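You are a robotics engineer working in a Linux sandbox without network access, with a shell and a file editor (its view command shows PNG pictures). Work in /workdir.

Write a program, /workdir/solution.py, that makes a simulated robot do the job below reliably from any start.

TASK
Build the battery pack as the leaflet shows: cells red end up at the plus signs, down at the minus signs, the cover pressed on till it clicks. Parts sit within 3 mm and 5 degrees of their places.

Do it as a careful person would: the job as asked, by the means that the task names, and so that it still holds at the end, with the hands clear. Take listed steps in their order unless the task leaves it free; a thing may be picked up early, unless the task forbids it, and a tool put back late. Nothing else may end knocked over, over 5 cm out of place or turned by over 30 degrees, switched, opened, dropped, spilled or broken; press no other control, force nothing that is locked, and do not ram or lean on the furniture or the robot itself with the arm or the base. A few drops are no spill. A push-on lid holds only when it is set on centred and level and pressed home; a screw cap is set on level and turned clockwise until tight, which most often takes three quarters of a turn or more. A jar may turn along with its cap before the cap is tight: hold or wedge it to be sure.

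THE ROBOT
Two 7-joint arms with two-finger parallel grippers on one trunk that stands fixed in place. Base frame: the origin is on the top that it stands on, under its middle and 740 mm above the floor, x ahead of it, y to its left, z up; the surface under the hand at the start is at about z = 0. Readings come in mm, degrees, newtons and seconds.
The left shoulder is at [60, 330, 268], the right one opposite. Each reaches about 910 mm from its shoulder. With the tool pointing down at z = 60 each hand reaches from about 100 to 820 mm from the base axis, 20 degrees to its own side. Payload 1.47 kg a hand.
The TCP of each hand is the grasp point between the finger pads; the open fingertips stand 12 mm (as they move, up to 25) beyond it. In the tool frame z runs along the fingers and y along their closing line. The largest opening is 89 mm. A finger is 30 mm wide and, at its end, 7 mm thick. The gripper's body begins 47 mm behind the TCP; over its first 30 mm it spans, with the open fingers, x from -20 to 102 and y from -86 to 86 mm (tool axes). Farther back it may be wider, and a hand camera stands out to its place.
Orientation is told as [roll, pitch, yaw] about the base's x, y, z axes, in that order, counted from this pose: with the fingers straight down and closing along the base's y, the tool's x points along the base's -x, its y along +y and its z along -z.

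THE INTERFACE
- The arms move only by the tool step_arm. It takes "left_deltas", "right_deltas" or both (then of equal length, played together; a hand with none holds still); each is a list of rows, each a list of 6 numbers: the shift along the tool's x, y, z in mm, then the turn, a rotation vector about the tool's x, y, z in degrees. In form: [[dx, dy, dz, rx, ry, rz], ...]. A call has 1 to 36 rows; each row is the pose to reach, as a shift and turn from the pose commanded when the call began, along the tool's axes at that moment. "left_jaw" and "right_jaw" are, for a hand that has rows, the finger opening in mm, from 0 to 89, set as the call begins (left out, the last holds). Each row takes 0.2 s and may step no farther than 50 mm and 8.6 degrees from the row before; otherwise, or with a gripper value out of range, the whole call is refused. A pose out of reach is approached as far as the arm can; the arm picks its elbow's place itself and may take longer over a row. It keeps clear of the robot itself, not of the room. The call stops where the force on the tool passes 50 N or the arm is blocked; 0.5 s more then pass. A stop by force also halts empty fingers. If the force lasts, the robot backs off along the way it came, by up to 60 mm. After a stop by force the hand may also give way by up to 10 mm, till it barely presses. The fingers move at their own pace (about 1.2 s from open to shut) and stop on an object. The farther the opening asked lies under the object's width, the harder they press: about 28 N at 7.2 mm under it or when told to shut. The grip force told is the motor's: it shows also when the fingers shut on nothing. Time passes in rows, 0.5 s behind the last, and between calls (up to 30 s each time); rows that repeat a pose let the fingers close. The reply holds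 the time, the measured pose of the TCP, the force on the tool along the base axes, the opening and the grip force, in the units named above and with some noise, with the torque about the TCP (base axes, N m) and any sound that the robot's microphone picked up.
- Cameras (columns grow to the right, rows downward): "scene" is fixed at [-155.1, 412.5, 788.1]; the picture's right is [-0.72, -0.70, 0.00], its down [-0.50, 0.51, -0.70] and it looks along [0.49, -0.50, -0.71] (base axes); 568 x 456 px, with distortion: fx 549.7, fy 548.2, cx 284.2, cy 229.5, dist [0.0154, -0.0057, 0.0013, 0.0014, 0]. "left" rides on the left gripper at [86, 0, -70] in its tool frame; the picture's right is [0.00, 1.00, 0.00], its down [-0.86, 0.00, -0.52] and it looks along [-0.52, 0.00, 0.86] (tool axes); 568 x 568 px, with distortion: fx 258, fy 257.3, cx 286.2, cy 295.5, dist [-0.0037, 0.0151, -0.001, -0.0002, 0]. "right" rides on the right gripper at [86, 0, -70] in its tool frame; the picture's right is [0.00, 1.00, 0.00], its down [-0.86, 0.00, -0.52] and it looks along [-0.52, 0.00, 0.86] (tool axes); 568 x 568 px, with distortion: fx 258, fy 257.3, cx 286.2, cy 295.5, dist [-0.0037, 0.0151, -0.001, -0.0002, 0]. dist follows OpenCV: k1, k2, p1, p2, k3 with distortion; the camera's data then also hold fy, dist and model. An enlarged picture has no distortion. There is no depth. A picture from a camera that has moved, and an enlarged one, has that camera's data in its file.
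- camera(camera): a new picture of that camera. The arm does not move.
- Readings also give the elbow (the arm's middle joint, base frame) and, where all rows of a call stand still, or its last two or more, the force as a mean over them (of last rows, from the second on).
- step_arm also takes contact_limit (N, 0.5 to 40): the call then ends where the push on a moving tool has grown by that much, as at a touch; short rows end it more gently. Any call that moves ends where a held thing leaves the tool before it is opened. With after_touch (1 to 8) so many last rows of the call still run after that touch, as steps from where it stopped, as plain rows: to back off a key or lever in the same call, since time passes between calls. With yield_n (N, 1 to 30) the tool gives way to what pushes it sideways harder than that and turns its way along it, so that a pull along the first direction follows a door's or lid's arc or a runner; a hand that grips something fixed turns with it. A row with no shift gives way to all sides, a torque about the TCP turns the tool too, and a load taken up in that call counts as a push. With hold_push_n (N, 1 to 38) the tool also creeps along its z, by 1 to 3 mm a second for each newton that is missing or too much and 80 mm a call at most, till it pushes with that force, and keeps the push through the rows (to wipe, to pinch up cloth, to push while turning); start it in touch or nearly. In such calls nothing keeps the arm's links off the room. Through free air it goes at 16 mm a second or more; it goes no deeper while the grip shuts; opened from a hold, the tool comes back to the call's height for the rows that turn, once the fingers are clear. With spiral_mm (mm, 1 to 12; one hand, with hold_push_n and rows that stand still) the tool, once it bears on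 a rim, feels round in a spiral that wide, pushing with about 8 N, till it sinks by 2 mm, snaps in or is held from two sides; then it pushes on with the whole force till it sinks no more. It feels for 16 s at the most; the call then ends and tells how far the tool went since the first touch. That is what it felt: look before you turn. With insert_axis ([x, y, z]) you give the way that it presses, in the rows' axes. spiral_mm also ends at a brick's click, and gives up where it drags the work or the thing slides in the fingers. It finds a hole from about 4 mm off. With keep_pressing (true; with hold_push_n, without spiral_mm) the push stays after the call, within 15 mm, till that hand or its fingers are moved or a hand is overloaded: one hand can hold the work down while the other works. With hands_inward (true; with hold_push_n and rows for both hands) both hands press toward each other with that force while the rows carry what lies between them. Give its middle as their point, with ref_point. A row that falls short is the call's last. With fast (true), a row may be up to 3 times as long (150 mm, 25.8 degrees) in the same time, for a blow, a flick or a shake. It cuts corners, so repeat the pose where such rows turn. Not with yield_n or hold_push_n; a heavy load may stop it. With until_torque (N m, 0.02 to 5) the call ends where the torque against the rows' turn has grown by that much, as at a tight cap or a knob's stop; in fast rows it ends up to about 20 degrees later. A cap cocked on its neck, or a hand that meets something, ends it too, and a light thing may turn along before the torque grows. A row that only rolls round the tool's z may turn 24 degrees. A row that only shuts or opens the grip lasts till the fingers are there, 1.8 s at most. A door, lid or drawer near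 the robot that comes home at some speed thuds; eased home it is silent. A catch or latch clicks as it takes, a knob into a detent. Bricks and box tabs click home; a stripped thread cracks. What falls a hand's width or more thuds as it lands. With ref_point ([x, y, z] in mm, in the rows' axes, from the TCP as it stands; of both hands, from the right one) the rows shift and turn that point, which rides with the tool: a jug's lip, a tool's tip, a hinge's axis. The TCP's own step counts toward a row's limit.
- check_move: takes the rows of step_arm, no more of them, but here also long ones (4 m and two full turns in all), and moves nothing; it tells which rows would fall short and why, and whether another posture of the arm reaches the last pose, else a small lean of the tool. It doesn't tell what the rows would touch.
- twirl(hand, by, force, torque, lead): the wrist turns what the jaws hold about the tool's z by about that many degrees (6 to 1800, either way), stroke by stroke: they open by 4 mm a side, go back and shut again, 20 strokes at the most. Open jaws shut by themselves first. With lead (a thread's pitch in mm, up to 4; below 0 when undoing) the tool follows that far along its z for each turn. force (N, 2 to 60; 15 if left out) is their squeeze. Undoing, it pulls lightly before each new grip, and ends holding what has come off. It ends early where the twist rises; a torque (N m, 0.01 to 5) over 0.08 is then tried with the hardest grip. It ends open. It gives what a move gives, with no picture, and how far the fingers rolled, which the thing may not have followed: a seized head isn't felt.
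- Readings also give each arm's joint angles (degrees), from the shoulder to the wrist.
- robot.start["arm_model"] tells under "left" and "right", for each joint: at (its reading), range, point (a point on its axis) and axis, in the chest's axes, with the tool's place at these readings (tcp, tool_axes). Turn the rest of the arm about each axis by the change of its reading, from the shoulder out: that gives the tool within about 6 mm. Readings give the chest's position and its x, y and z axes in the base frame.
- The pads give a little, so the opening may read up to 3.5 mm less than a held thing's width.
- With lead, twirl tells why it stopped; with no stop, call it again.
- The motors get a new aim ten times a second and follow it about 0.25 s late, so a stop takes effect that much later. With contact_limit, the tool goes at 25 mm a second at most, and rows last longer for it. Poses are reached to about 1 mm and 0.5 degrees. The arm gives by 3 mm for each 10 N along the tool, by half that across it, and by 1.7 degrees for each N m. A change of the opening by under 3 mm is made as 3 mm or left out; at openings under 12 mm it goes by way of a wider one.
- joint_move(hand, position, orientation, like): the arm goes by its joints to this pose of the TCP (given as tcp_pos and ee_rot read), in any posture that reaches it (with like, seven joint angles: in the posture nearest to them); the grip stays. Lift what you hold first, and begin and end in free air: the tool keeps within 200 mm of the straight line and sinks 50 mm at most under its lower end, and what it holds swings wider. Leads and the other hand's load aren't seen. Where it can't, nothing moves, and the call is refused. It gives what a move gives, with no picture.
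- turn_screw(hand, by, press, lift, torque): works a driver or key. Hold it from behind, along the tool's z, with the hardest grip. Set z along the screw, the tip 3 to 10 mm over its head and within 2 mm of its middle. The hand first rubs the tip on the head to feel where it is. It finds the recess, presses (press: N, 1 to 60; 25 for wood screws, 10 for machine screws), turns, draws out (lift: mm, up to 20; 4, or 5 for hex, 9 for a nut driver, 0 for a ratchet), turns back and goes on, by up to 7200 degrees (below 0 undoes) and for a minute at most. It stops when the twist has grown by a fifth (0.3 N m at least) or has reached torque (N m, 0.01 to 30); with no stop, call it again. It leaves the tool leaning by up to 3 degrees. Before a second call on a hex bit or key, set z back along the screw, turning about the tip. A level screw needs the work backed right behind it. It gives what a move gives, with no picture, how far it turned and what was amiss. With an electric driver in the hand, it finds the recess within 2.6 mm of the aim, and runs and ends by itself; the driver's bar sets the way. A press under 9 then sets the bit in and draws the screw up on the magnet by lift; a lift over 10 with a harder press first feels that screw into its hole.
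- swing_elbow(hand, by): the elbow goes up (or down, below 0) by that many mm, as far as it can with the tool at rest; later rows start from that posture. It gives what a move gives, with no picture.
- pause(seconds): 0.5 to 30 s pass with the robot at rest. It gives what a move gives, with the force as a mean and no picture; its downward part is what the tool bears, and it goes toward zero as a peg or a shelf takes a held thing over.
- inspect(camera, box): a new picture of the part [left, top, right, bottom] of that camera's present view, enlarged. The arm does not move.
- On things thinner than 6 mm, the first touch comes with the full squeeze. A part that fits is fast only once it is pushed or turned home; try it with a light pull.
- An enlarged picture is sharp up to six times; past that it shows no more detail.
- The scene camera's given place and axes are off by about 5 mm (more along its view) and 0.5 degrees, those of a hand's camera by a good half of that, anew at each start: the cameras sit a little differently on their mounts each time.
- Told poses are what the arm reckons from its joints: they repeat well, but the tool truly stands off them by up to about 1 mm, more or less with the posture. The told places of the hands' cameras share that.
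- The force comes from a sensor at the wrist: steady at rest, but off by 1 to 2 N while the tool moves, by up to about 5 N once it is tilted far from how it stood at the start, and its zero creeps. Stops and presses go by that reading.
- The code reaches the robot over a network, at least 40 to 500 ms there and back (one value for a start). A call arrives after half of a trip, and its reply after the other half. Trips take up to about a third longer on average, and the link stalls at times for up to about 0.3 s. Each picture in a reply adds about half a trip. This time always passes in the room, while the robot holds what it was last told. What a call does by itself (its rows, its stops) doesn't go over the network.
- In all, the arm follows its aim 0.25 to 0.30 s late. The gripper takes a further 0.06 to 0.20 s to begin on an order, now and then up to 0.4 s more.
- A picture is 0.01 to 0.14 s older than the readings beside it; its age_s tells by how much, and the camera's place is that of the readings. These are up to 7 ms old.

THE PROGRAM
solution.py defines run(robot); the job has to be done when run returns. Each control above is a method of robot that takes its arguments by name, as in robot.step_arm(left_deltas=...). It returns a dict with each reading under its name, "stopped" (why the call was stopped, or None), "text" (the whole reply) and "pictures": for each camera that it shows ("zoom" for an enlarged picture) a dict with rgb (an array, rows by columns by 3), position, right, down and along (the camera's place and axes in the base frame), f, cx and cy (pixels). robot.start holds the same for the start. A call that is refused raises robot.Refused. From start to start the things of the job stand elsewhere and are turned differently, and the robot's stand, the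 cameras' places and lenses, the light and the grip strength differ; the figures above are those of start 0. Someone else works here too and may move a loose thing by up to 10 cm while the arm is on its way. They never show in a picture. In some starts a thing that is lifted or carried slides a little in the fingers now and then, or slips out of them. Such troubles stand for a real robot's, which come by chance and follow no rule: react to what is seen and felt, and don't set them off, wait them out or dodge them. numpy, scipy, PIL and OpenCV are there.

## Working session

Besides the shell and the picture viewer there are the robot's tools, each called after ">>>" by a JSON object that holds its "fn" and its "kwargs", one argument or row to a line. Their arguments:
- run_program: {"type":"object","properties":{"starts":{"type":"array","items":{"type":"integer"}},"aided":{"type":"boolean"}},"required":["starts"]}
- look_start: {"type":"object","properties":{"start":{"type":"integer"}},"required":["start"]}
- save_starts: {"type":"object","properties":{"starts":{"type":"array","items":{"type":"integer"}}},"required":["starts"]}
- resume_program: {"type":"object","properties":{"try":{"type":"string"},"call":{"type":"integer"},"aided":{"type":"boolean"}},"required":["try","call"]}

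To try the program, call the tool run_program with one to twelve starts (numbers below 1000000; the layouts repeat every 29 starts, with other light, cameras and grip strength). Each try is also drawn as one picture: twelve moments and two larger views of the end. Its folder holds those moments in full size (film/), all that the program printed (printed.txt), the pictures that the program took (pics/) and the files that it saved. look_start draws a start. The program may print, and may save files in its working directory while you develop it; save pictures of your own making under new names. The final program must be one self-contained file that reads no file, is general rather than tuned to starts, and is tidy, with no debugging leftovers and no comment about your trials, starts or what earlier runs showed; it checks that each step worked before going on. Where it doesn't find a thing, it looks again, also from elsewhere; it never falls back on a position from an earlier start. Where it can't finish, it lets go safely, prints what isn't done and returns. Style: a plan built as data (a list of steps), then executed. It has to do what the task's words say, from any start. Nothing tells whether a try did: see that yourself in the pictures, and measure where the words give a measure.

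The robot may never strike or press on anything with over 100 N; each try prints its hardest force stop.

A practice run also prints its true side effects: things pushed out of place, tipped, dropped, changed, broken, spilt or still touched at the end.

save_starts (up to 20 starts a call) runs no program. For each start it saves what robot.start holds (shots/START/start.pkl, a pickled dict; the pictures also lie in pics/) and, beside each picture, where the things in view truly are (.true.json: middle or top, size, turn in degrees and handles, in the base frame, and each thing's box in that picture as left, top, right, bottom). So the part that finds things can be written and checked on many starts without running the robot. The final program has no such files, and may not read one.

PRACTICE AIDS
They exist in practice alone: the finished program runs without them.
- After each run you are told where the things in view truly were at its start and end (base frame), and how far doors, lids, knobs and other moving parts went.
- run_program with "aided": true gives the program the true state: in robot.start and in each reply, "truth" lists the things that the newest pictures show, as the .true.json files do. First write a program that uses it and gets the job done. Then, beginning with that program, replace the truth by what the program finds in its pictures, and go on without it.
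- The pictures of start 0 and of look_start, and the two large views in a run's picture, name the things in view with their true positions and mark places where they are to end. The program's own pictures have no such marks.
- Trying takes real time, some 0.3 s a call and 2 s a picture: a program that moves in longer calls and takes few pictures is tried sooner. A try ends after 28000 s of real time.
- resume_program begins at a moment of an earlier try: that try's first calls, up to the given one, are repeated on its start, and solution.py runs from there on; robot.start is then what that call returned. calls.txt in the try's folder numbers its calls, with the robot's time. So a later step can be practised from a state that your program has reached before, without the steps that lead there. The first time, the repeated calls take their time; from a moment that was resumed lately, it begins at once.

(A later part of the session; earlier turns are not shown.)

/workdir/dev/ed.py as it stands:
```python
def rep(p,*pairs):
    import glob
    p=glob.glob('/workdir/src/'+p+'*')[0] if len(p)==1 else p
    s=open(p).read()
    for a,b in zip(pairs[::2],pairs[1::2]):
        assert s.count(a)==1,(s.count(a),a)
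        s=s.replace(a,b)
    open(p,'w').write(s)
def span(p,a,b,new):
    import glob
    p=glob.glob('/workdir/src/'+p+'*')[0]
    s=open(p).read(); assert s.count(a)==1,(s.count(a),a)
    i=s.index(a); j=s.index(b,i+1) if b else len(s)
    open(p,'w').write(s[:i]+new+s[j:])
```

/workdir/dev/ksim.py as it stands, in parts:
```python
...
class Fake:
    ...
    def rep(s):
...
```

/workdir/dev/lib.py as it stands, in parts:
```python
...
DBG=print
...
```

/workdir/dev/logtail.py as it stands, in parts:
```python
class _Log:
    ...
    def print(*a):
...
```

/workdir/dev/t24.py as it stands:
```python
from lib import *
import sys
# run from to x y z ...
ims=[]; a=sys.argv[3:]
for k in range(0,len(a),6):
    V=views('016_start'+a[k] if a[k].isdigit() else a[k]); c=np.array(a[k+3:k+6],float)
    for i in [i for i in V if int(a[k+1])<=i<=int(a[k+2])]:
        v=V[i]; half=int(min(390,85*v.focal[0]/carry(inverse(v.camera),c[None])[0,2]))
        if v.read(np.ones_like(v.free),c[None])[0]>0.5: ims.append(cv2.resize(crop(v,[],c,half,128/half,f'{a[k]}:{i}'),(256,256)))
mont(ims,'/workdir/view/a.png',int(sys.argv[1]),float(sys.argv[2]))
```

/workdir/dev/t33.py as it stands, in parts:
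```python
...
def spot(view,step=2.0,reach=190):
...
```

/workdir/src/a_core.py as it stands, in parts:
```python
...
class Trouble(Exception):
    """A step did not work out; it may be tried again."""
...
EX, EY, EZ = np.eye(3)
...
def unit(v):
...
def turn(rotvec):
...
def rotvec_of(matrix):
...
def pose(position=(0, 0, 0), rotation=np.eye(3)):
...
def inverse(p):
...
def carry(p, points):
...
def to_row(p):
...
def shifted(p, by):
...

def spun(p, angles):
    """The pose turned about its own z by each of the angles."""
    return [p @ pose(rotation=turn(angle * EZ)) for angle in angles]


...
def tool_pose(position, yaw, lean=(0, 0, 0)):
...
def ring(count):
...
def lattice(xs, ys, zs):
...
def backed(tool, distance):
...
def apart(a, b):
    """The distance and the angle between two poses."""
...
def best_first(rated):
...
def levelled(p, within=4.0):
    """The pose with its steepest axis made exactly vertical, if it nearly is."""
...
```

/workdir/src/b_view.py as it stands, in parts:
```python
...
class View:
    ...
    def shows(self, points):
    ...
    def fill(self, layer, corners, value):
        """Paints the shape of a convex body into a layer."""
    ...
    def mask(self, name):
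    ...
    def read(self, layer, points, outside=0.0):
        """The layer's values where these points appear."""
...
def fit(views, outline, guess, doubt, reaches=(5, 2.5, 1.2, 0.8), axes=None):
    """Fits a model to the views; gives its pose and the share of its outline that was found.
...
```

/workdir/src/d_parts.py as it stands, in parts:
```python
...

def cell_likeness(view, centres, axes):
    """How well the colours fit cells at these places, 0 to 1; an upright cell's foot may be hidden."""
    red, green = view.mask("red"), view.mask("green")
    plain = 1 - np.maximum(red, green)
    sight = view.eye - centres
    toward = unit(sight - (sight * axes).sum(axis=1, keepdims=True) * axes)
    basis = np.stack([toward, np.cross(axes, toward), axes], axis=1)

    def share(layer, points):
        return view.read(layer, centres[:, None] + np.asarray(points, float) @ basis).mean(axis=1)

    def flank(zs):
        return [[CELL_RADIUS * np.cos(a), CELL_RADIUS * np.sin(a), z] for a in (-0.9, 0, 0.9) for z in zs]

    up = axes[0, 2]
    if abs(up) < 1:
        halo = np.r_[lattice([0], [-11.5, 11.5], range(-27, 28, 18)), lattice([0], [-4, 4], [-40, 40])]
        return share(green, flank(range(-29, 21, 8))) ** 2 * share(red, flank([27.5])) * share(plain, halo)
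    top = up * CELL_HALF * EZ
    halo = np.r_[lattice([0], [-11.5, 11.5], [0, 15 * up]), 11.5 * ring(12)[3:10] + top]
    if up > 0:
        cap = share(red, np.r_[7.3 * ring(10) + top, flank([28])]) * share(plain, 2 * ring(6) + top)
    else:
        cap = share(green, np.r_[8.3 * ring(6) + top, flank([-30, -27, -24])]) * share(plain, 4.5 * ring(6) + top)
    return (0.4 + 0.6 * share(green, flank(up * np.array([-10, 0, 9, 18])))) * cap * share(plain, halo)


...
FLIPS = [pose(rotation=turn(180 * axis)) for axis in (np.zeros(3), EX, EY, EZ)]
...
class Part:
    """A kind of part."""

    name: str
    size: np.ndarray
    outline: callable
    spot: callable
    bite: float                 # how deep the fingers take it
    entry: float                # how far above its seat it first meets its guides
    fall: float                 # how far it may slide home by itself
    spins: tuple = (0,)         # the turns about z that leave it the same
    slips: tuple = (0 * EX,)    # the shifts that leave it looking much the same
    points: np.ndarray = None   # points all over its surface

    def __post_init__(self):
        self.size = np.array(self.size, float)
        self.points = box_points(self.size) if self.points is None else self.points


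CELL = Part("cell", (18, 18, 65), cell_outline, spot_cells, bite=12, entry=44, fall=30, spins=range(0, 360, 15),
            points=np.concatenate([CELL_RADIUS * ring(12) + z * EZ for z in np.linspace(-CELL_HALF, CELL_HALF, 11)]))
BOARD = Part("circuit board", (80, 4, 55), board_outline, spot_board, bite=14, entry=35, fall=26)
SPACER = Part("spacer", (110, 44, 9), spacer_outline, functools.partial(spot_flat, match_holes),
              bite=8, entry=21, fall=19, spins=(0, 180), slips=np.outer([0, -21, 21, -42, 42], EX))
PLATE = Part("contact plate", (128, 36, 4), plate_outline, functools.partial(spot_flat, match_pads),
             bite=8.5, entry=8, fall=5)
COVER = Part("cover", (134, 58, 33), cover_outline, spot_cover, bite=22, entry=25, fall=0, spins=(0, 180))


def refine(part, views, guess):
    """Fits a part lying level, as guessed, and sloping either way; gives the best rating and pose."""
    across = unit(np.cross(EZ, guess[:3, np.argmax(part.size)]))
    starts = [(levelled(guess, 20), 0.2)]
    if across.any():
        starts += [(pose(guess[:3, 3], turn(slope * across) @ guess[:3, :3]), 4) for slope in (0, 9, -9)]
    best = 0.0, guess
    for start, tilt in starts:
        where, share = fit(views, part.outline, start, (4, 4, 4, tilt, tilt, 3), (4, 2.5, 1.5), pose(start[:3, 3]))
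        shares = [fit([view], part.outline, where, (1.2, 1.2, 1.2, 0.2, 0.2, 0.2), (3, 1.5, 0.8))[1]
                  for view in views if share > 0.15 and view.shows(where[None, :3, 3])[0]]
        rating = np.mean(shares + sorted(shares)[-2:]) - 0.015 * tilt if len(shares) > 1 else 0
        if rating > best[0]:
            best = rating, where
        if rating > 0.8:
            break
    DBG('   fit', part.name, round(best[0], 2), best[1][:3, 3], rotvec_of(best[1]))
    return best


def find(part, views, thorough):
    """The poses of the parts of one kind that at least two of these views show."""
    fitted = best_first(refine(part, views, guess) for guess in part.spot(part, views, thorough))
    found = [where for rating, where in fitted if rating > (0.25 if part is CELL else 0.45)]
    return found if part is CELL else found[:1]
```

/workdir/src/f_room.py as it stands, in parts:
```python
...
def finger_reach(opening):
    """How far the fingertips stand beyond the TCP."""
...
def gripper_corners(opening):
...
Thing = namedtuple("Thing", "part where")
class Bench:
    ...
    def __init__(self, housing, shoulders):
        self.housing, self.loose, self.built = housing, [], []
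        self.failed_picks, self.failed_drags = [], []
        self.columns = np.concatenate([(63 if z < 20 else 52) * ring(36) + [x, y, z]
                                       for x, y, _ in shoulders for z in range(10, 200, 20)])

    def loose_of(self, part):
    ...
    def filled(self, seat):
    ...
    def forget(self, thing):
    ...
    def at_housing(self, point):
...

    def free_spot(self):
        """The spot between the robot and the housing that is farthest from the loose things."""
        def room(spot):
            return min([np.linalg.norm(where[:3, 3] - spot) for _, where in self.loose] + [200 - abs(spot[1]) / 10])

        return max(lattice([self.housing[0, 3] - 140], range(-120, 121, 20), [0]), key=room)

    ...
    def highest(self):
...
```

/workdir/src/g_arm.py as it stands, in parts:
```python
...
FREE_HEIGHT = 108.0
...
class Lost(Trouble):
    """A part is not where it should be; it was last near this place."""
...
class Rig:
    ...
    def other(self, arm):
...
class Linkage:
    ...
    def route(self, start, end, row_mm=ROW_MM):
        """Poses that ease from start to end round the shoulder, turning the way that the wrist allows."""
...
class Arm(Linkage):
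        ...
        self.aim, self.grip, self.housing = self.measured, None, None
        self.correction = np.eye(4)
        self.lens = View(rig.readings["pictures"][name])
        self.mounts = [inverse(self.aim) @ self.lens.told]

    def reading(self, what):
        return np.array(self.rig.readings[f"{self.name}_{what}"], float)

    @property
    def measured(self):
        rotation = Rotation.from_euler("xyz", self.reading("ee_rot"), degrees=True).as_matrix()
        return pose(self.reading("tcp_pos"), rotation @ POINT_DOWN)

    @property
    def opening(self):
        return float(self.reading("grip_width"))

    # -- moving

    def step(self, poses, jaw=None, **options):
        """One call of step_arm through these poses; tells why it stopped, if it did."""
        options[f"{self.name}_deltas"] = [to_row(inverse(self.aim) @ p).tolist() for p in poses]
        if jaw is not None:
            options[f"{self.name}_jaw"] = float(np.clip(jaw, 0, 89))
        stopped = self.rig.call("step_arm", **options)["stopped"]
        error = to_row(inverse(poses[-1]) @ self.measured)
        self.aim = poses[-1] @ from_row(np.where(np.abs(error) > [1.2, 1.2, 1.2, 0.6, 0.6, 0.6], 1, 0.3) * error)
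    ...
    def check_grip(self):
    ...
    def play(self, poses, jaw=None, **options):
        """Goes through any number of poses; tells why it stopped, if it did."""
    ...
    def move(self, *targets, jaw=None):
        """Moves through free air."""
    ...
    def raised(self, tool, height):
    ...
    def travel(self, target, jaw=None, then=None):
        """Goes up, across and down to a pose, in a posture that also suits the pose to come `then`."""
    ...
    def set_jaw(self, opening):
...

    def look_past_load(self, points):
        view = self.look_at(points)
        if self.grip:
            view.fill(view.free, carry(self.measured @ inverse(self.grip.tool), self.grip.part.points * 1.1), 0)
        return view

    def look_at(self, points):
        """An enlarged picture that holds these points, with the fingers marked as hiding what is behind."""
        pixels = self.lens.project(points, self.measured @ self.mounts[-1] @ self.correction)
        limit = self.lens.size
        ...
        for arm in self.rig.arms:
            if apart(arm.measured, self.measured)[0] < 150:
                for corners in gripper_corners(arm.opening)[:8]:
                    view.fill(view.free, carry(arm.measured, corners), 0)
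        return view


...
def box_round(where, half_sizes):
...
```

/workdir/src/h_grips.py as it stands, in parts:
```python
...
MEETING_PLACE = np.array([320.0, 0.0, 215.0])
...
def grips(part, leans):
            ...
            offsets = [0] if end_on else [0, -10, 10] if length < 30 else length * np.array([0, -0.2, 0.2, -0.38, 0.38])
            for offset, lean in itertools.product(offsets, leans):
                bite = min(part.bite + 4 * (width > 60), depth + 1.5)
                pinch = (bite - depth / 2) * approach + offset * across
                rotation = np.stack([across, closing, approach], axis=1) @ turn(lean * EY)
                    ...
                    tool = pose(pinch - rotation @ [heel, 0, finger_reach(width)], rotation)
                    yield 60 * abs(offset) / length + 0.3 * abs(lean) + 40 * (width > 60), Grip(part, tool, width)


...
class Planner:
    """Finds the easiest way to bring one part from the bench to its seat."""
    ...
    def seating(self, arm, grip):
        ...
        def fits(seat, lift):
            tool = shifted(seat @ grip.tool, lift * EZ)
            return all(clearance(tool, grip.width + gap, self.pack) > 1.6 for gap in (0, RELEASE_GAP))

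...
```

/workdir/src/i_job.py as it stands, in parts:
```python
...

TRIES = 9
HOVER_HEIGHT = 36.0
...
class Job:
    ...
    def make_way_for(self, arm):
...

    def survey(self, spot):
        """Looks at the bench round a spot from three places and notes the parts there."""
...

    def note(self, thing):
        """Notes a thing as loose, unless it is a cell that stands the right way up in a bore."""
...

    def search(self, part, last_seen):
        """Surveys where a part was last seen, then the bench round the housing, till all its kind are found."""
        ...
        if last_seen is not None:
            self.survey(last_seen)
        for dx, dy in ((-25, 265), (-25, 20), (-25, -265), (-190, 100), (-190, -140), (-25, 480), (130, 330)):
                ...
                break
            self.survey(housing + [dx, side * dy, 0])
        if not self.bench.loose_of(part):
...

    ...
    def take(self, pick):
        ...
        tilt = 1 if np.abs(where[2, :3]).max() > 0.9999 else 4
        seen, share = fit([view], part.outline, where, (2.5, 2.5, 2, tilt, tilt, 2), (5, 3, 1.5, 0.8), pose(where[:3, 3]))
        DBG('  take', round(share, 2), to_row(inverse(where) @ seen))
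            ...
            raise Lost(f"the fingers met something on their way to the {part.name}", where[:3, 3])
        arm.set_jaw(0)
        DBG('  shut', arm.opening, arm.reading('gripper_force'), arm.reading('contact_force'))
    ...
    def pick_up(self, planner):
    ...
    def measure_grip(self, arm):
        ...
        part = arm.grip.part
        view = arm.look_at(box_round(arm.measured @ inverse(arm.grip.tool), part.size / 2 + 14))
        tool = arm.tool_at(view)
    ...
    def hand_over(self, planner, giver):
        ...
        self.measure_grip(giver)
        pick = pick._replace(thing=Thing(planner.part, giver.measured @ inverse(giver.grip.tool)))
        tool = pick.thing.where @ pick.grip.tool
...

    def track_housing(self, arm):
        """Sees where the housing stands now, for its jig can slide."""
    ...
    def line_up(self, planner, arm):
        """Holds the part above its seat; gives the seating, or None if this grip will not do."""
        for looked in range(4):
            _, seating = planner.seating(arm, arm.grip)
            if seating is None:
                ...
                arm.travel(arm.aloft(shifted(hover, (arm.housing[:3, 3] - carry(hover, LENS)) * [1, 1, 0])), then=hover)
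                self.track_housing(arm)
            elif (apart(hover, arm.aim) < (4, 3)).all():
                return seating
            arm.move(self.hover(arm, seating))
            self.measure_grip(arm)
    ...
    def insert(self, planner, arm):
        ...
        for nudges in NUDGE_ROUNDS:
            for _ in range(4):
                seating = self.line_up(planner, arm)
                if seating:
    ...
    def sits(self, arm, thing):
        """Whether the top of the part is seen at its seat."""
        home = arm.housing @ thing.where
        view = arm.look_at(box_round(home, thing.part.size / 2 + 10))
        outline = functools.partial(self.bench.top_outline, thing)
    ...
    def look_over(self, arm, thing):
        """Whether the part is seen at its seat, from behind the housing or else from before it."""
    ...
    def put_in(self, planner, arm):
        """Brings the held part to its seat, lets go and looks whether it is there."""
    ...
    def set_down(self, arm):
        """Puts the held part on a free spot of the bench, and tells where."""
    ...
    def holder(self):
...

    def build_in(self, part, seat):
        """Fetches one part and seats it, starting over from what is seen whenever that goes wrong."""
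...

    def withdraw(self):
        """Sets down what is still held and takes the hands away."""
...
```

```bash
cd /workdir/runs && for p in cover "circuit board" "contact plate"; do echo $p; for f in 01[3-6]*/log.txt; do awk -v p="fit $p" -v f=${f%/log.txt} 'index($0,p){gsub(/[\[\]]/," "); n=split(p,a," "); k=$1; r=$(3+n); if(r>b[k]){b[k]=r; s[k]=sprintf("%s %s %.2f %d %d %d",f,k,r,$(4+n),$(5+n),$(6+n))}} END{for(k in b) if(b[k]>0.38&&b[k]<0.62) print s[k]}' $f; done | sed 's/_start/:/' | paste -sd'|' | cut -c1-1500; done
```

```text
cover
013:9 186 0.49 556 95 37|013:9 199 0.53 557 98 32|013:9 209 0.58 555 95 36|013:9 222 0.42 545 -123 22|013:9 233 0.45 544 -123 22|015:19 239 0.45 556 18 40|015:19 298 0.48 557 18 38|015:19 355 0.40 553 21 31|015:19 532 0.60 561 25 33|016:31 183 0.47 510 -106 32|016:31 325 0.58 506 -97 35|016:38 103 0.52 556 93 39|016:38 162 0.51 555 93 40|016:38 251 0.51 557 94 38|016:38 320 0.51 555 93 40|016:38 350 0.42 552 100 31|016:38 428 0.56 557 95 38|016:38 495 0.50 556 94 39|016:38 617 0.55 556 94 38|016:38 667 0.56 555 93 40|016:38 715 0.57 556 94 39|016:42 144 0.43 560 75 39|016:42 301 0.45 568 83 30|016:42 327 0.41 269 -346 -2|016:42 345 0.51 559 77 39|016:42 359 0.48 561 80 37|016:42 391 0.47 283 -337 14|016:42 403 0.47 559 76 39|016:42 419 0.42 560 78 39|016:42 447 0.40 269 -346 -2|016:42 453 0.54 280 -337 7|016:43 369 0.53 511 230 24|016:43 399 0.39 169 -174 -17|016:43 428 0.55 509 229 29|016:43 517 0.42 169 -173 -16|016:43 552 0.46 512 232 22|016:43 608 0.45 505 230 23|016:43 658 0.57 512 230 25
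circuit board
013:3 23 0.51 457 239 35|013:9 23 0.60 455 238 35
contact plate
016:29 321 0.48 372 -297 8
```

```bash
cd /workdir/runs && awk -F'[[ ]' '$2>=385' 016_start31/log.txt | grep -v "   fit\|   cell" | cut -c1-200 | head -30; echo; awk -F'[[ ]' '$2>=60 && $2<=110' 016_start40/log.txt | grep -v "   fit\|   cell" | cut -c1-170 | head -22; cat ../dev/call.py
```

```text
[385 731s] DROP cover [ 297.  -251.   140.8]
[388 736s] Trying again: the cover is not between the fingers.
[391 743s]   sits 0.0 [-0. -0.  0.  0. -0. -0.]
[393 747s]   sits 0.0 [-0. -0.  0.  0. -0. -0.]
[398 754s]   posture left -1000 -> -998 [ 56.  50.  35.  46. -26.  90. -10.] None None
[399 757s] Trying again: the left arm fell short of its aim.
[399 757s]   posture left -449 -> 36 [ 60.  63.  29.  20. -26.  99. -20.] [ 59.  61.  30.  24. -26.  98. -19.] False
[403 762s]   sits 0.0 [-0. -0.  0.  0. -0. -0.]
[405 766s]   sits 0.0 [-0. -0.  0.  0. -0. -0.]
[410 773s]   posture left -1000 -> -998 [ 56.  50.  33.  46. -25.  89. -11.] None None
[411 775s] Trying again: the left arm fell short of its aim.
[413 778s]   sits 0.0 [-0. -0.  0.  0. -0. -0.]
[415 782s]   sits 0.0 [-0. -0.  0.  0. -0. -0.]
[418 786s]   posture left 10 -> 23 [ 36.  19.  30.  94. -10.  70. -22.] [ 14.  28.  60.  92. -25.  74. -12.] False
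[422 792s]   posture left -1000 -> -998 [ 52.  53.  46.  45. -35.  92.  -7.] None None
[423 794s] Trying again: the left arm fell short of its aim.
[423 794s] GAVE UP the cover is not in its place after 4 tries
[423 794s] Done: cover pressed on.

[62 110s] Trying again: the cell is not between the fingers.
[65 114s]   sits 0.0 [-0.  0. -0.  0.  0.  0.]
[67 117s]   sits 0.0 [-0.  0. -0.  0.  0.  0.]
[73 124s] survey [351.2 -49.8 176. ]
[73 124s]   pick 9 left [368.55  21.04  45.19] tool [368.55  21.04  90.99] 60.0 0.0 -0.0 -0.0 open 34.0
[75 132s]   take 0.29 [-0.13  0.74 -0.7   0.5  -0.49  0.  ]
[75 132s] Trying again: the cell is no longer where it was seen.
[78 137s]   sits 0.0 [-0.  0. -0.  0.  0.  0.]
[80 140s]   sits 0.0 [-0.  0. -0.  0.  0.  0.]
[86 147s] survey [368.55  21.04  45.19]
[86 147s]   pick 33 left [367.83  22.09  42.43] tool [367.83  22.09  88.23] 30.0 -0.0 -0.0 -0.0 open 34.0
[88 155s]   take 0.33 [ 0.03 -0.38  0.04 -0.02 -0.06  0.  ]
[88 155s] Trying again: the cell is no longer where it was seen.
[92 162s]   sits 0.0 [-0.  0. -0.  0.  0.  0.]
[94 165s]   sits 0.0 [-0.  0. -0.  0.  0.  0.]
[100 172s] survey [367.83  22.09  42.43]
[100 172s]   posture left -3 -> 38 [ 33. -22.   4. 136.   2.  65. -54.] [  3. -25.  30. 136.  13.  67. -65.] False
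[108 184s] survey [319.5  215.01  61.66]
[108 184s]   pick 43 left [367.81  22.13  42.27] tool [367.81  22.13  88.07] 90.0 -0.0 0.0 -0.0 open 25.0
[110 198s]   take 0.3 [-0.23  0.34 -0.05 -0.02 -0.02  0.  ]
[110 198s] Trying again: the cell is no longer where it was seen.
[110 198s] GAVE UP the cell is not in its place after 4 tries
import pickle,sys,glob,numpy as np
np.set_printoptions(precision=1,suppress=True,linewidth=170)
L=pickle.load(open(glob.glob('/workdir/runs/'+sys.argv[1])[0]+'/log.pkl','rb'))
for i in range(int(sys.argv[2]),int(sys.argv[-1])+1):
    n,k,r=L[i]
    if n=='inspect': print(i,'inspect',k['camera']); continue
    h=k.get('hand') or ('left' if 'left_deltas' in k else 'right')
    rows=k.get(h+'_deltas',[[]])
    print(i,h[0],len(rows),np.array(rows[-1]),{a:b for a,b in k.items() if 'deltas' not in a and n=='step_arm'},r[h+'_tcp_pos'],r[h+'_ee_rot'],'F',r[h+'_contact_force'],'w',r[h+'_grip_width'],np.round(r[h+'_joint angles']).astype(int),' | '.join(r['text'].split('chest axes')[1].split('\n')[1:]).replace('the force on the tool changed by as much as was asked; the commanded pose now lies on the row\'s line, as far along as the tool got','touch')[:260])
```

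```bash
cd /workdir/dev && export OMP_NUM_THREADS=1; python3 t30.py cell | cut -c4-; python3 t24.py 6 1  40 68 75 372 37 46  40 84 88 372 37 46
```

```text
_start29 [379, -5, 9] 164 90 | 2s 0.9 [381.  -4.   9.] -106 90
_start29 [334, 91, 38] -23 90 | 2s 0.89 [335.  90.  39.] -113 90
_start30 [421, -3, 9] -180 90 | 2s 0.7 [420.  -4.  12.] 90 90
_start37 [404, 131, 18] -34 90 | 1s 0.72 [405. 131.  18.] -124 90
_start38 [-139, -1, -731] -128 90 | 1s 0.75 [181. 287.  34.] 0 0
_start38 [341, 106, 14] -144 99 | 1s 0.68 [342. 107.  15.] -93 104
_start40 [372, 37, 46] 18 30 | 1s 0.53 [369.  21.  45.] 0 0
_start42 [338, 80, 18] 125 73 | 2s 0.57 [337.  80.  18.] 90 72
_start43 [447, 73, 27] -134 129 | 2s 0.88 [447.  72.  26.] 179 126
_start43 None None None | 1s 0.94 [153. 341.  33.] 0 0 [270. 360.  45.] -0 180 [320. 384.  45.] -0 180 [220. 385.  45.] -0 180
_start49 [363, 230, 42] -23 0 | 1s 0.82 [363. 231.  42.] 0 0Traceback (most recent call last):
  File "/workdir/dev/t24.py", line 8, in <module>
    v=V[i]; half=int(min(390,85*v.focal[0]/carry(inverse(v.camera),c[None])[0,2]))
                                ~~~~~~~^^^
TypeError: 'float' object is not subscriptable
```

View /workdir/view/a.png

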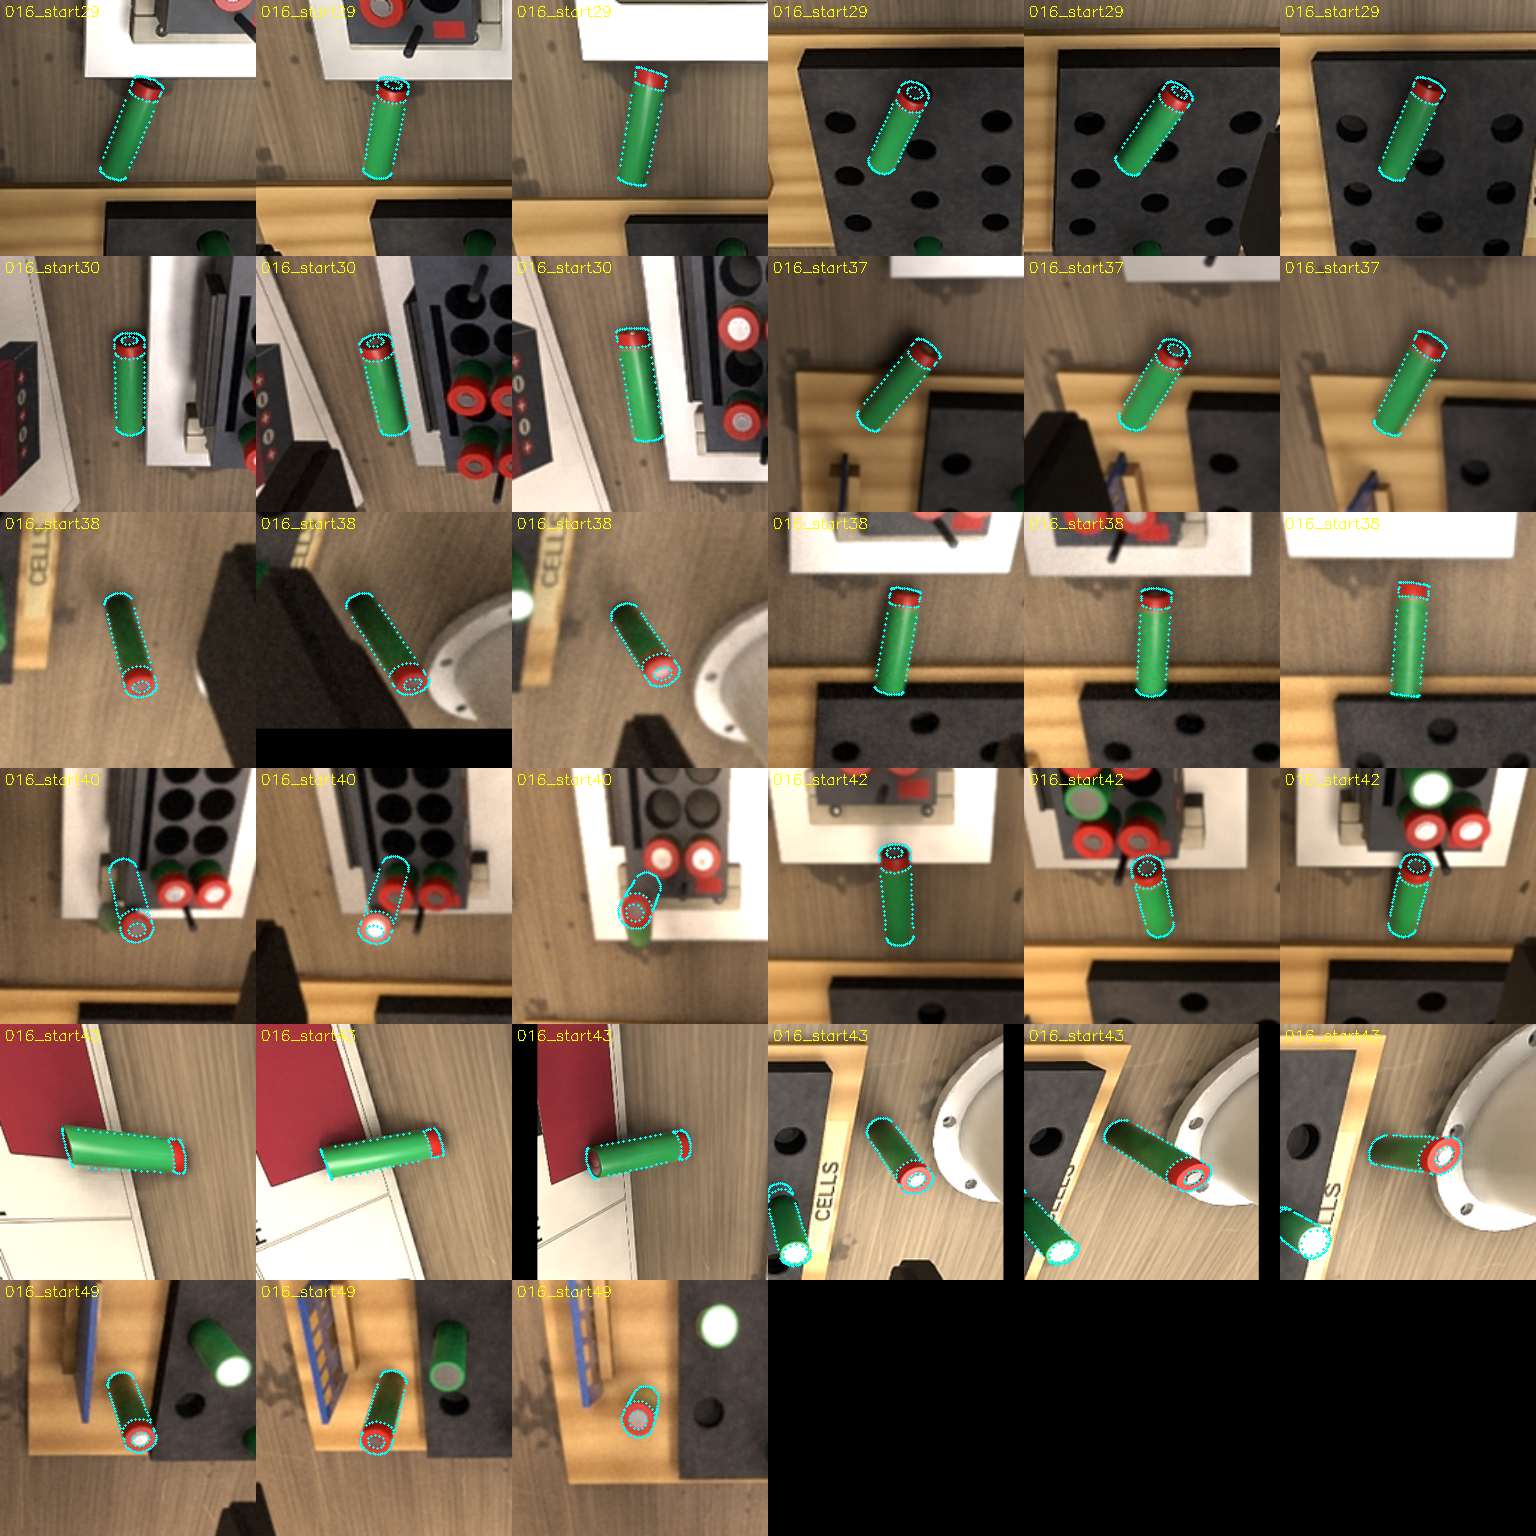

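```bash
cd /workdir/dev && sed -i 's/focal\[0\]/focal/' t24.py && cat > e6.py <<'E'
from ed import *
# marks
rep('d','''def cell_likeness(''','''def board_mark(view, where):
    """Above 0 if the pads show where this pose has them, below 0 if they are missing there."""
    facing = -unit(carry(inverse(where), view.eye))[1]
    warmth = np.log((view.rgb[..., 0] + 10) / (view.rgb[..., 2] + 10))
    pads, beside = (carry(where, lattice([-x, x], [-2], [17, 20, 23])) for x in (24.3, 34))
    seen = view.shows(pads) & view.shows(beside) & (facing > 0.18)
    return facing * np.mean(seen * np.clip((view.read(warmth, pads) - view.read(warmth, beside)) / 0.6 - 1, -1, 1))


def cover_mark(view, where):
    """Above 0 if a smooth face shows where this pose has the top, or inner walls where it has the opening."""
    facing = unit(carry(inverse(where), view.eye))[2]
    face = carry(where, lattice(range(-62, 63, 4), range(-24, 25, 4), [np.copysign(16.5, facing)])).reshape(32, 13, 3)
    hidden = ~view.shows(face) | (view.read(view.mask("red"), face) < 0.9)
    if abs(facing) < 0.4 or hidden.mean() > 0.6:
        return 0.0
    shade = np.ma.array(np.log(view.read(view.rgb[..., 0], face) + 10), mask=hidden)
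    step = max(np.abs(np.ma.median(lines[2:] - lines[:-2], axis=1)).max() for lines in (shade, shade.T))
    return facing * max(1 - (step / 0.24) ** 2, -4)


def cell_likeness(''',
'    spins: tuple = (0,) ','    mark: callable = None       # tells which way round it is where its outline does not\n    spins: tuple = (0,) ',
'entry=35, fall=26)','entry=35, fall=26, mark=board_mark)',
'spot_cover, bite=22, entry=25, fall=0, spins=(0, 180))','spot_cover, bite=22, entry=25, fall=0, mark=cover_mark,\n             spins=(0, 180))')
span('d','def refine(',None,'''def refine(part, views, guess):
    """Fits a part lying level, as guessed, and sloping or leaning either way; gives the best rating and pose."""
    across = unit(np.cross(EZ, guess[:3, np.argmax(part.size)]))
    starts = [(levelled(guess, 20), 0.2)]
    if across.any():
        starts += [(turned_about(guess, guess[:3, 3], slope * across), 4) for slope in (0, 9, -9)]
    else:
        top = guess[:3, 3] + part.size.max() / 2 * EZ
        starts += [(turned_about(guess, top, lean), 9) for lean in np.r_[15 * ring(5), 30 * ring(10)]]
    best = 0.0, guess
    for start, tilt in starts:
        if best[0] > 0.9 - 0.03 * tilt:
            break
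        where, share = fit(views, part.outline, start, (4, 4, 4, tilt, tilt, 3), (4, 2.5, 1.5), pose(start[:3, 3]))
        shares = [fit([view], part.outline, where, (1.2, 1.2, 1.2, 0.2, 0.2, 0.2), (3, 1.5, 0.8))[1]
                  for view in views if share > 0.15 and view.shows(where[None, :3, 3])[0]]
        rating = np.mean(shares + sorted(shares)[-2:]) - 0.015 * tilt if len(shares) > 1 else 0
        if rating > best[0]:
            best = rating, where
    DBG('   fit', part.name, round(best[0], 2), best[1][:3, 3], rotvec_of(best[1]))
    return best


def find(part, views, thorough):
    """The poses at which at least two of these views show a part of this kind; the surest come first."""
    fitted = best_first(refine(part, views, guess) for guess in part.spot(part, views, thorough))
    return [where for rating, where in fitted if rating > {CELL: 0.25, BOARD: 0.45}.get(part, 0.55)]


def way_round(part, views, where):
    """The half turn after which the part's marks are where the views show them, and whether that is sure."""
    if part.mark is None:
        return FLIPS[0], True
    evidence, flip = best_first((round(sum(part.mark(v, where @ flip) for v in views), 2), flip) for flip in FLIPS)[0]
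    DBG('   mark', part.name, evidence, rotvec_of(flip))
    return flip, evidence > 0.2


''')
rep('a','def spun(','''def turned_about(p, pivot, rotvec):
    return pose(pivot, turn(rotvec)) @ shifted(p, -pivot)


def spun(''')
# bench
rep('f','''        self.failed_picks, self.failed_drags = [], []
''','''        self.failed_picks, self.failed_drags = [], []
        self.way_known = {}
''','''    def free_spot(self):''','''    def on_leaflet(self, point):
        x, y, _ = carry(inverse(self.housing), point)
        return abs(x) < 300 and y > 175

    def free_spot(self):''')
# arm
span('g','    def look_past_load(','        pixels = self.lens.project','''    def look_past_load(self, points):
        view = self.look_at(points)
        if self.grip:
            view.fill(view.free, carry(self.load, self.grip.part.points * 1.1), 0)
        return view

    def look_at(self, points):
        """An enlarged picture that holds these points, with the fingers marked as hiding what is behind."""
''')
rep('g','''            if apart(arm.measured, self.measured)[0] < 150:
                for corners in gripper_corners(arm.opening)[:8]:
                    view.fill(view.free, carry(arm.measured, corners), 0)
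''','''            for corners in carry(arm.measured, gripper_corners(arm.opening)[:8]):
                if carry(inverse(view.camera), corners)[:, 2].min() > 10:
                    view.fill(view.free, corners, 0)
''','''    # -- moving
''','''    @property
    def load(self):
        """The pose of the held part."""
        return self.measured @ inverse(self.grip.tool)

    # -- moving
''')
# grips
rep('h','''            for offset, lean in itertools.product(offsets, leans):
                bite = min(part.bite + 4 * (width > 60), depth + 1.5)
''','''            bites = sorted({min(part.bite + 4 * (width > 60), depth + overlap) for overlap in (-0.7, 4.5)})
            for offset, lean, bite in itertools.product(offsets, leans, bites):
                cost = 60 * abs(offset) / length + 0.3 * abs(lean) + 40 * (width > 60) + 8 * (bites[-1] - bite)
''','yield 60 * abs(offset) / length + 0.3 * abs(lean) + 40 * (width > 60), Grip','yield cost, Grip',
'tool = shifted(seat @ grip.tool, lift * EZ)','tool = shifted(seat @ grip.tool, (lift + 0.8) * EZ)')
# job
span('i','    def survey(self, spot):','    def note(self','''    def stations(self, arm, spot):
        middle = self.bench.housing[1, 3]
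        x, out = np.clip(spot[0], 345, 375), min(arm.side * (spot[1] - middle), 320)
        return [tool_pose([x + dx, middle + arm.side * (out + dy), 240], arm.work_yaw)
                for dx, dy in ((-60, -50), (70, -30), (-20, 90))]

    def survey(self, spot, wanted):
        """Looks at the bench round a spot from three places and notes the parts there."""
        def effort(arm):
            own_side = arm.side * (spot[1] - self.bench.housing[1, 3]) > 0
            return sum(map(arm.awkwardness, self.stations(arm, spot))) - 150 * own_side

        arm = min(self.rig.arms, key=effort)
        self.make_way_for(arm)
        stations, views = self.stations(arm, spot), []
        while stations:
            stations.sort(key=lambda station: apart(arm.aim, station)[0])
            arm.travel(stations.pop(0), 89)
            views.append(arm.look_at(box_round(pose([*spot[:2], 30]), (185, 160, 0))))
        DBG('survey', spot)
        for part in filter(self.still_needed, (CELL, BOARD, SPACER, PLATE, COVER)):
            found = [where for where in find(part, views, part is wanted) if abs(where[1, 3] - spot[1]) < 190
                     and not (part is COVER and self.bench.on_leaflet(where[:3, 3]))]
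            for thing in self.bench.loose_of(part):
                in_view = sum(view.shows(box_round(thing.where, part.size / 2)).all() for view in views) >= 2
                seen_again = any(part is not CELL or apart(thing.where, where)[0] < 20 for where in found)
                if seen_again or in_view and abs(thing.where[1, 3] - spot[1]) < 170:
                    self.bench.forget(thing)
            for where in found if part is CELL else found[:1]:
                flip, self.bench.way_known[part] = way_round(part, views, where)
                self.note(Thing(part, where @ flip))
        self.rig.free_height = max(FREE_HEIGHT, self.bench.highest() + 15)

''')
rep('i','self.survey(last_seen)','self.survey(last_seen, part)','self.survey(housing + [dx, side * dy, 0])','self.survey(housing + [dx, side * dy, 0], part)')
span('i','        seen, share = fit([view], part.outline, where, (2.5','        arm.set_jaw(0)','''        seen, share = max((fit([view], part.outline, where @ pose(slip), (2.5, 2.5, 2, tilt, tilt, 2), (5, 3, 1.5, 0.8),
                               pose(where[:3, 3])) for slip in part.slips), key=lambda fitted: fitted[1])
        DBG('  take', round(share, 2), to_row(inverse(where) @ seen))
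        if share < 0.4 or apart(where, seen)[0] > 12:
            raise Lost(f"the {part.name} is no longer where it was seen", where[:3, 3])
        seen, target = levelled(seen), levelled(seen) @ grip.tool
        lined_up = backed(target, (target - arm.aim)[:3, 3] @ target[:3, 2] - 5)
        dip = max(finger_reach(grip.width) - finger_reach(arm.opening), 0) + 0.5
        spare = max(finger_reach(grip.width) - carry(inverse(grip.tool), part.points)[:, 2].max(), 1.5)
        way_in = arm.route(arm.aim, lined_up, 5) + arm.route(lined_up, arm.raised(target, dip + 0.5), 5)
        touched = arm.play(way_in, contact_limit=5)
        if touched: DBG('  touched, short', to_row(inverse(target) @ arm.measured), arm.reading('contact_force'))
        if apart(target, arm.measured)[0] > spare + 2:
            raise Lost(f"the fingers met something on their way to the {part.name}", where[:3, 3])
        if touched:
            arm.move(backed(arm.measured, dip))
''')
rep('i','box_round(arm.measured @ inverse(arm.grip.tool), part.size / 2 + 14)','box_round(arm.load, part.size / 2 + 14)',
 'Thing(planner.part, giver.measured @ inverse(giver.grip.tool))','Thing(planner.part, giver.load)',
 '''    def track_housing(self, arm):''','''    def show(self, holder):
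        """Turns the faces under the fingers toward the other hand's camera, to see which way round the part is."""
        part, viewer = holder.grip.part, self.rig.other(holder)
        for yaw in (180, 0):
            self.make_way_for(holder)
            holder.travel(tool_pose(MEETING_PLACE, yaw))
            viewer.travel(tool_pose(MEETING_PLACE + [0, 200 * viewer.side, 60], -viewer.work_yaw), 89)
            view = viewer.look_at(box_round(holder.load, part.size / 2 + 14))
            where, _ = fit([view], part.outline, holder.load, (3, 3, 3, 3, 3, 3))
            flip, self.bench.way_known[part] = way_round(part, [view], where)
            holder.check_grip()
            holder.grip = holder.grip._replace(tool=flip @ holder.grip.tool)
            if self.bench.way_known[part]:
                return
        raise Trouble(f"it cannot be seen which way round the {part.name} is")

    def track_housing(self, arm):''',
 '''        for looked in range(4):
            _, seating''','''        if not self.bench.way_known[planner.part] and arm.grip.width == planner.part.size.min():
            self.show(arm)
        for looked in range(4):
            _, seating''',
 '''                self.track_housing(arm)
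''','''                self.track_housing(arm)
                if planner.part is COVER and not self.sits(arm, self.bench.built[-1]):
                    raise Trouble("the contact plate is no longer in its place")
''',
 'view = arm.look_at(box_round(home, thing.part.size / 2 + 10))','view = arm.look_past_load(box_round(home, thing.part.size / 2 + 10))',
 'for _ in range(4):\n                seating','for _ in range(5):\n                seating','TRIES = 9','TRIES = 12')
span('i','    def build_in(self','    def withdraw(','''    def found_seated(self, thing, last_seen):
        """Whether a part that was last seen at the housing is in its seat after all."""
        arm = self.rig.left if self.bench.housing[1, 3] > 0 else self.rig.right
        return last_seen is not None and self.bench.at_housing(last_seen) and self.look_over(arm, thing)

    def build_in(self, part, seat, last_seen=None):
        """Fetches one part and seats it, starting over from what is seen whenever that goes wrong."""
        planner, tries_in_hand = Planner(self.rig, self.bench, part, seat), 0
        self.bench.failed_picks, self.bench.failed_drags = [], []
        for _ in range(TRIES):
            if self.bench.filled(seat):
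                return
            try:
                if not self.holder():
                    if self.found_seated(Thing(part, seat), last_seen):
                        break
                    self.search(part, last_seen)
                    if self.bench.filled(seat):
                        return
                    last_seen, tries_in_hand = None, 0
                    self.pick_up(planner)
                if tries_in_hand < 2:
                    tries_in_hand += 1
                    self.put_in(planner, self.holder())
                    break
                last_seen = self.set_down(self.holder())
            except Trouble as trouble:
                print(f"Trying again: {trouble}.")
                last_seen = trouble.place if isinstance(trouble, Lost) else last_seen
                continue
            if part is COVER:
                self.build_in(*self.bench.built.pop(), last_seen=self.bench.housing[:3, 3])
        else:
            raise Trouble(f"the {part.name} is not in its place after {TRIES} tries")
        self.bench.built.append(Thing(part, seat))

''')
E
python3 e6.py; cat t7.py; cat ksim.py | head -70
```

```text
from lib import *
import lib
from tr import truth
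import time,sys
names={'cell':'green cell','circuit board':'blue circuit board','spacer':'white cell spacer','contact plate':'yellow contact plate','cover':'red pack cover'}
for d in sorted(glob.glob('/workdir/runs/'+sys.argv[1])):
    n=d.split('/')[-1]; W=views(n); T=truth(int(n[9:])%29); K=sorted(W)
    for k in [int(l[1:].split()[0]) for l in open(d+'/log.txt') if 'survey' in l][:int(sys.argv[2]) if len(sys.argv)>2 else 9]:
        V=[W[j] for j in K[K.index(k)-2:K.index(k)+1]]; o=n[9:]+V[0].hand[0]
        for part in (CELL,BOARD,SPACER,PLATE,COVER):
            sh=[]; lib.DBG=lambda *a: sh.append(a[2:4]) if 'fit' in a[0] else None
            t=time.time(); G=find(part,V); t=time.time()-t
            C=np.array([t['centre'] for t in T if t['name']==names[part.name]])
            err=lambda p: np.linalg.norm(C-p,axis=1).min()
            good=[s for s,p in sh if err(p)<6]; bad=[s for s,p in sh if err(p)>=6]
            if G or max(bad+[0])>.25: o+=f' | {part.name[-5:]} {t:.0f}s'+(f' n={len(G)}' if part is CELL else '')+f' e{max([err(w[:3,3]) for w in G]+[0]):.1f}'+(f' t{angle_between(G[0][:3,2],EZ):.0f}' if G and part is not CELL else '')+f' {(min if part is CELL else max)(good or [0]):.2f}/{max(bad+[0]):.2f}'
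        print(o)
from lib import *
from tr import truth,start
import sys,time
np.set_printoptions(precision=0,suppress=True,linewidth=170)
class Fake:
    class Refused(Exception): pass
    def __init__(s,st):
        s.start=st; s.k={n:Linkage(st,n,d) for n,d in (('left',1),('right',-1))}
        s.j={n:np.array(st[n+'_joint angles'],float) for n in s.k}; s.w={n:89 for n in s.k}; s.t={n:meas(st,n) for n in s.k}
        s.out=-1e9; s.j4={n:0 for n in s.k}; s.ev=[]; s.rows=0
    def rep(s):
        r={'stopped':None}
        for n in s.k:
            r[n+'_tcp_pos']=s.t[n][:3,3]; r[n+'_ee_rot']=Rotation.from_matrix(s.t[n][:3,:3]@POINT_DOWN).as_euler('xyz',degrees=True); r[n+'_joint angles']=s.j[n]; r[n+'_grip_width']=s.w[n]
        return r
    def see(s,n,j):
        s.j[n]=j; s.j4[n]=max(s.j4[n],j[3])
        if n=='right' and s.rows:
            _,p,a=s.k[n].chain(j); s.out=max(s.out,-p[3,1]+62*max(a[3,1],0))
    def step_arm(s,**k):
        n='left' if 'left_deltas' in k else 'right'; t0=s.t[n]
        for row in k[n+'_deltas']:
            t=t0@from_row(np.array(row)); j=s.k[n].solve(s.j[n],t); s.rows+=1
            if j is None or s.k[n].slack(j)<-3: s.ev.append(f'{n} limit {j if j is None else j.round()}'); break
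            s.t[n]=t; s.see(n,j)
        s.w[n]=k.get(n+'_jaw',s.w[n]); return s.rep()
    def joint_move(s,hand,position,orientation,like):
        j0=s.j[hand]
        if (j0[5]<0)!=(like[5]<0): s.ev.append(hand[0]+' flip')
        elif np.linalg.norm(s.t[hand][:3,3]-position)>5 and s.rows: s.ev.append(hand[0]+' far')
        for f in np.linspace(0,1,10): s.see(hand,j0+(np.array(like)-j0)*f)
        s.t[hand]=pose(position,Rotation.from_euler('xyz',orientation,degrees=True).as_matrix()@POINT_DOWN); return s.rep()
    def swing_elbow(s,hand,by):
        s.ev.append('swing'); j=s.j[hand]+[0,0,12,0,0,0,0]; j=s.k[hand].solve(j,s.t[hand],np.arange(7)!=2)
        if j is not None: s.see(hand,j)
        return s.rep()
def take(job,pick):
    a=pick.arm; a.feel(pick.thing.where@pick.grip.tool,5); a.set_jaw(pick.grip.width); a.grip=pick.grip
    l=angle_between(a.aim[:3,2],-EZ)
    if l>1 and a.aim[2,3]<150: job.rig.robot.ev.append(f'{a.name[0]}-{pick.thing.part.name[:4]}{l:.0f}')
Job.take=take; Job.measure_grip=lambda j,a:None; Job.track_housing=lambda j,a:None; Job.sits=lambda *a:True; Job.press_home=lambda *a:None
Job.search=lambda *a:None
import lib; lib.DBG=(lambda *a:None) if len(sys.argv)<3 else print
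for s in eval(sys.argv[1]):
    T=truth(s); F=Fake(start(s)); job=Job(F); t0=time.time()
    get=lambda n:[t for t in T if t['name'].endswith(n)]
    try: job.find_housing()
    except Exception as e: print(s,'no housing'); continue
    H=job.bench.housing
    for a in job.rig.arms: a.housing=H
    for p in (CELL,BOARD,SPACER,PLATE,COVER):
        for t in get(p.name): job.bench.loose.append(Thing(p,pose(t['centre'],turn(t['yaw']*EZ)@turn(t['tilt']*EX))))
    job.ready_arms()
    for title,p,seat in LEAFLET:
        if not job.bench.loose_of(p): job.bench.built.append(Thing(p,seat)); F.ev.append('-'+p.name[:4]); continue
        try: job.build_in(p,seat)
        except Trouble as e: F.ev.append(str(e)); break
    job.withdraw()
    print(s,'wall',round(606-H[1,3]-F.out),'j4',[round(v) for v in F.j4.values()],f'{time.time()-t0:.0f}s',' '.join(F.ev)[:200],flush=True)
```

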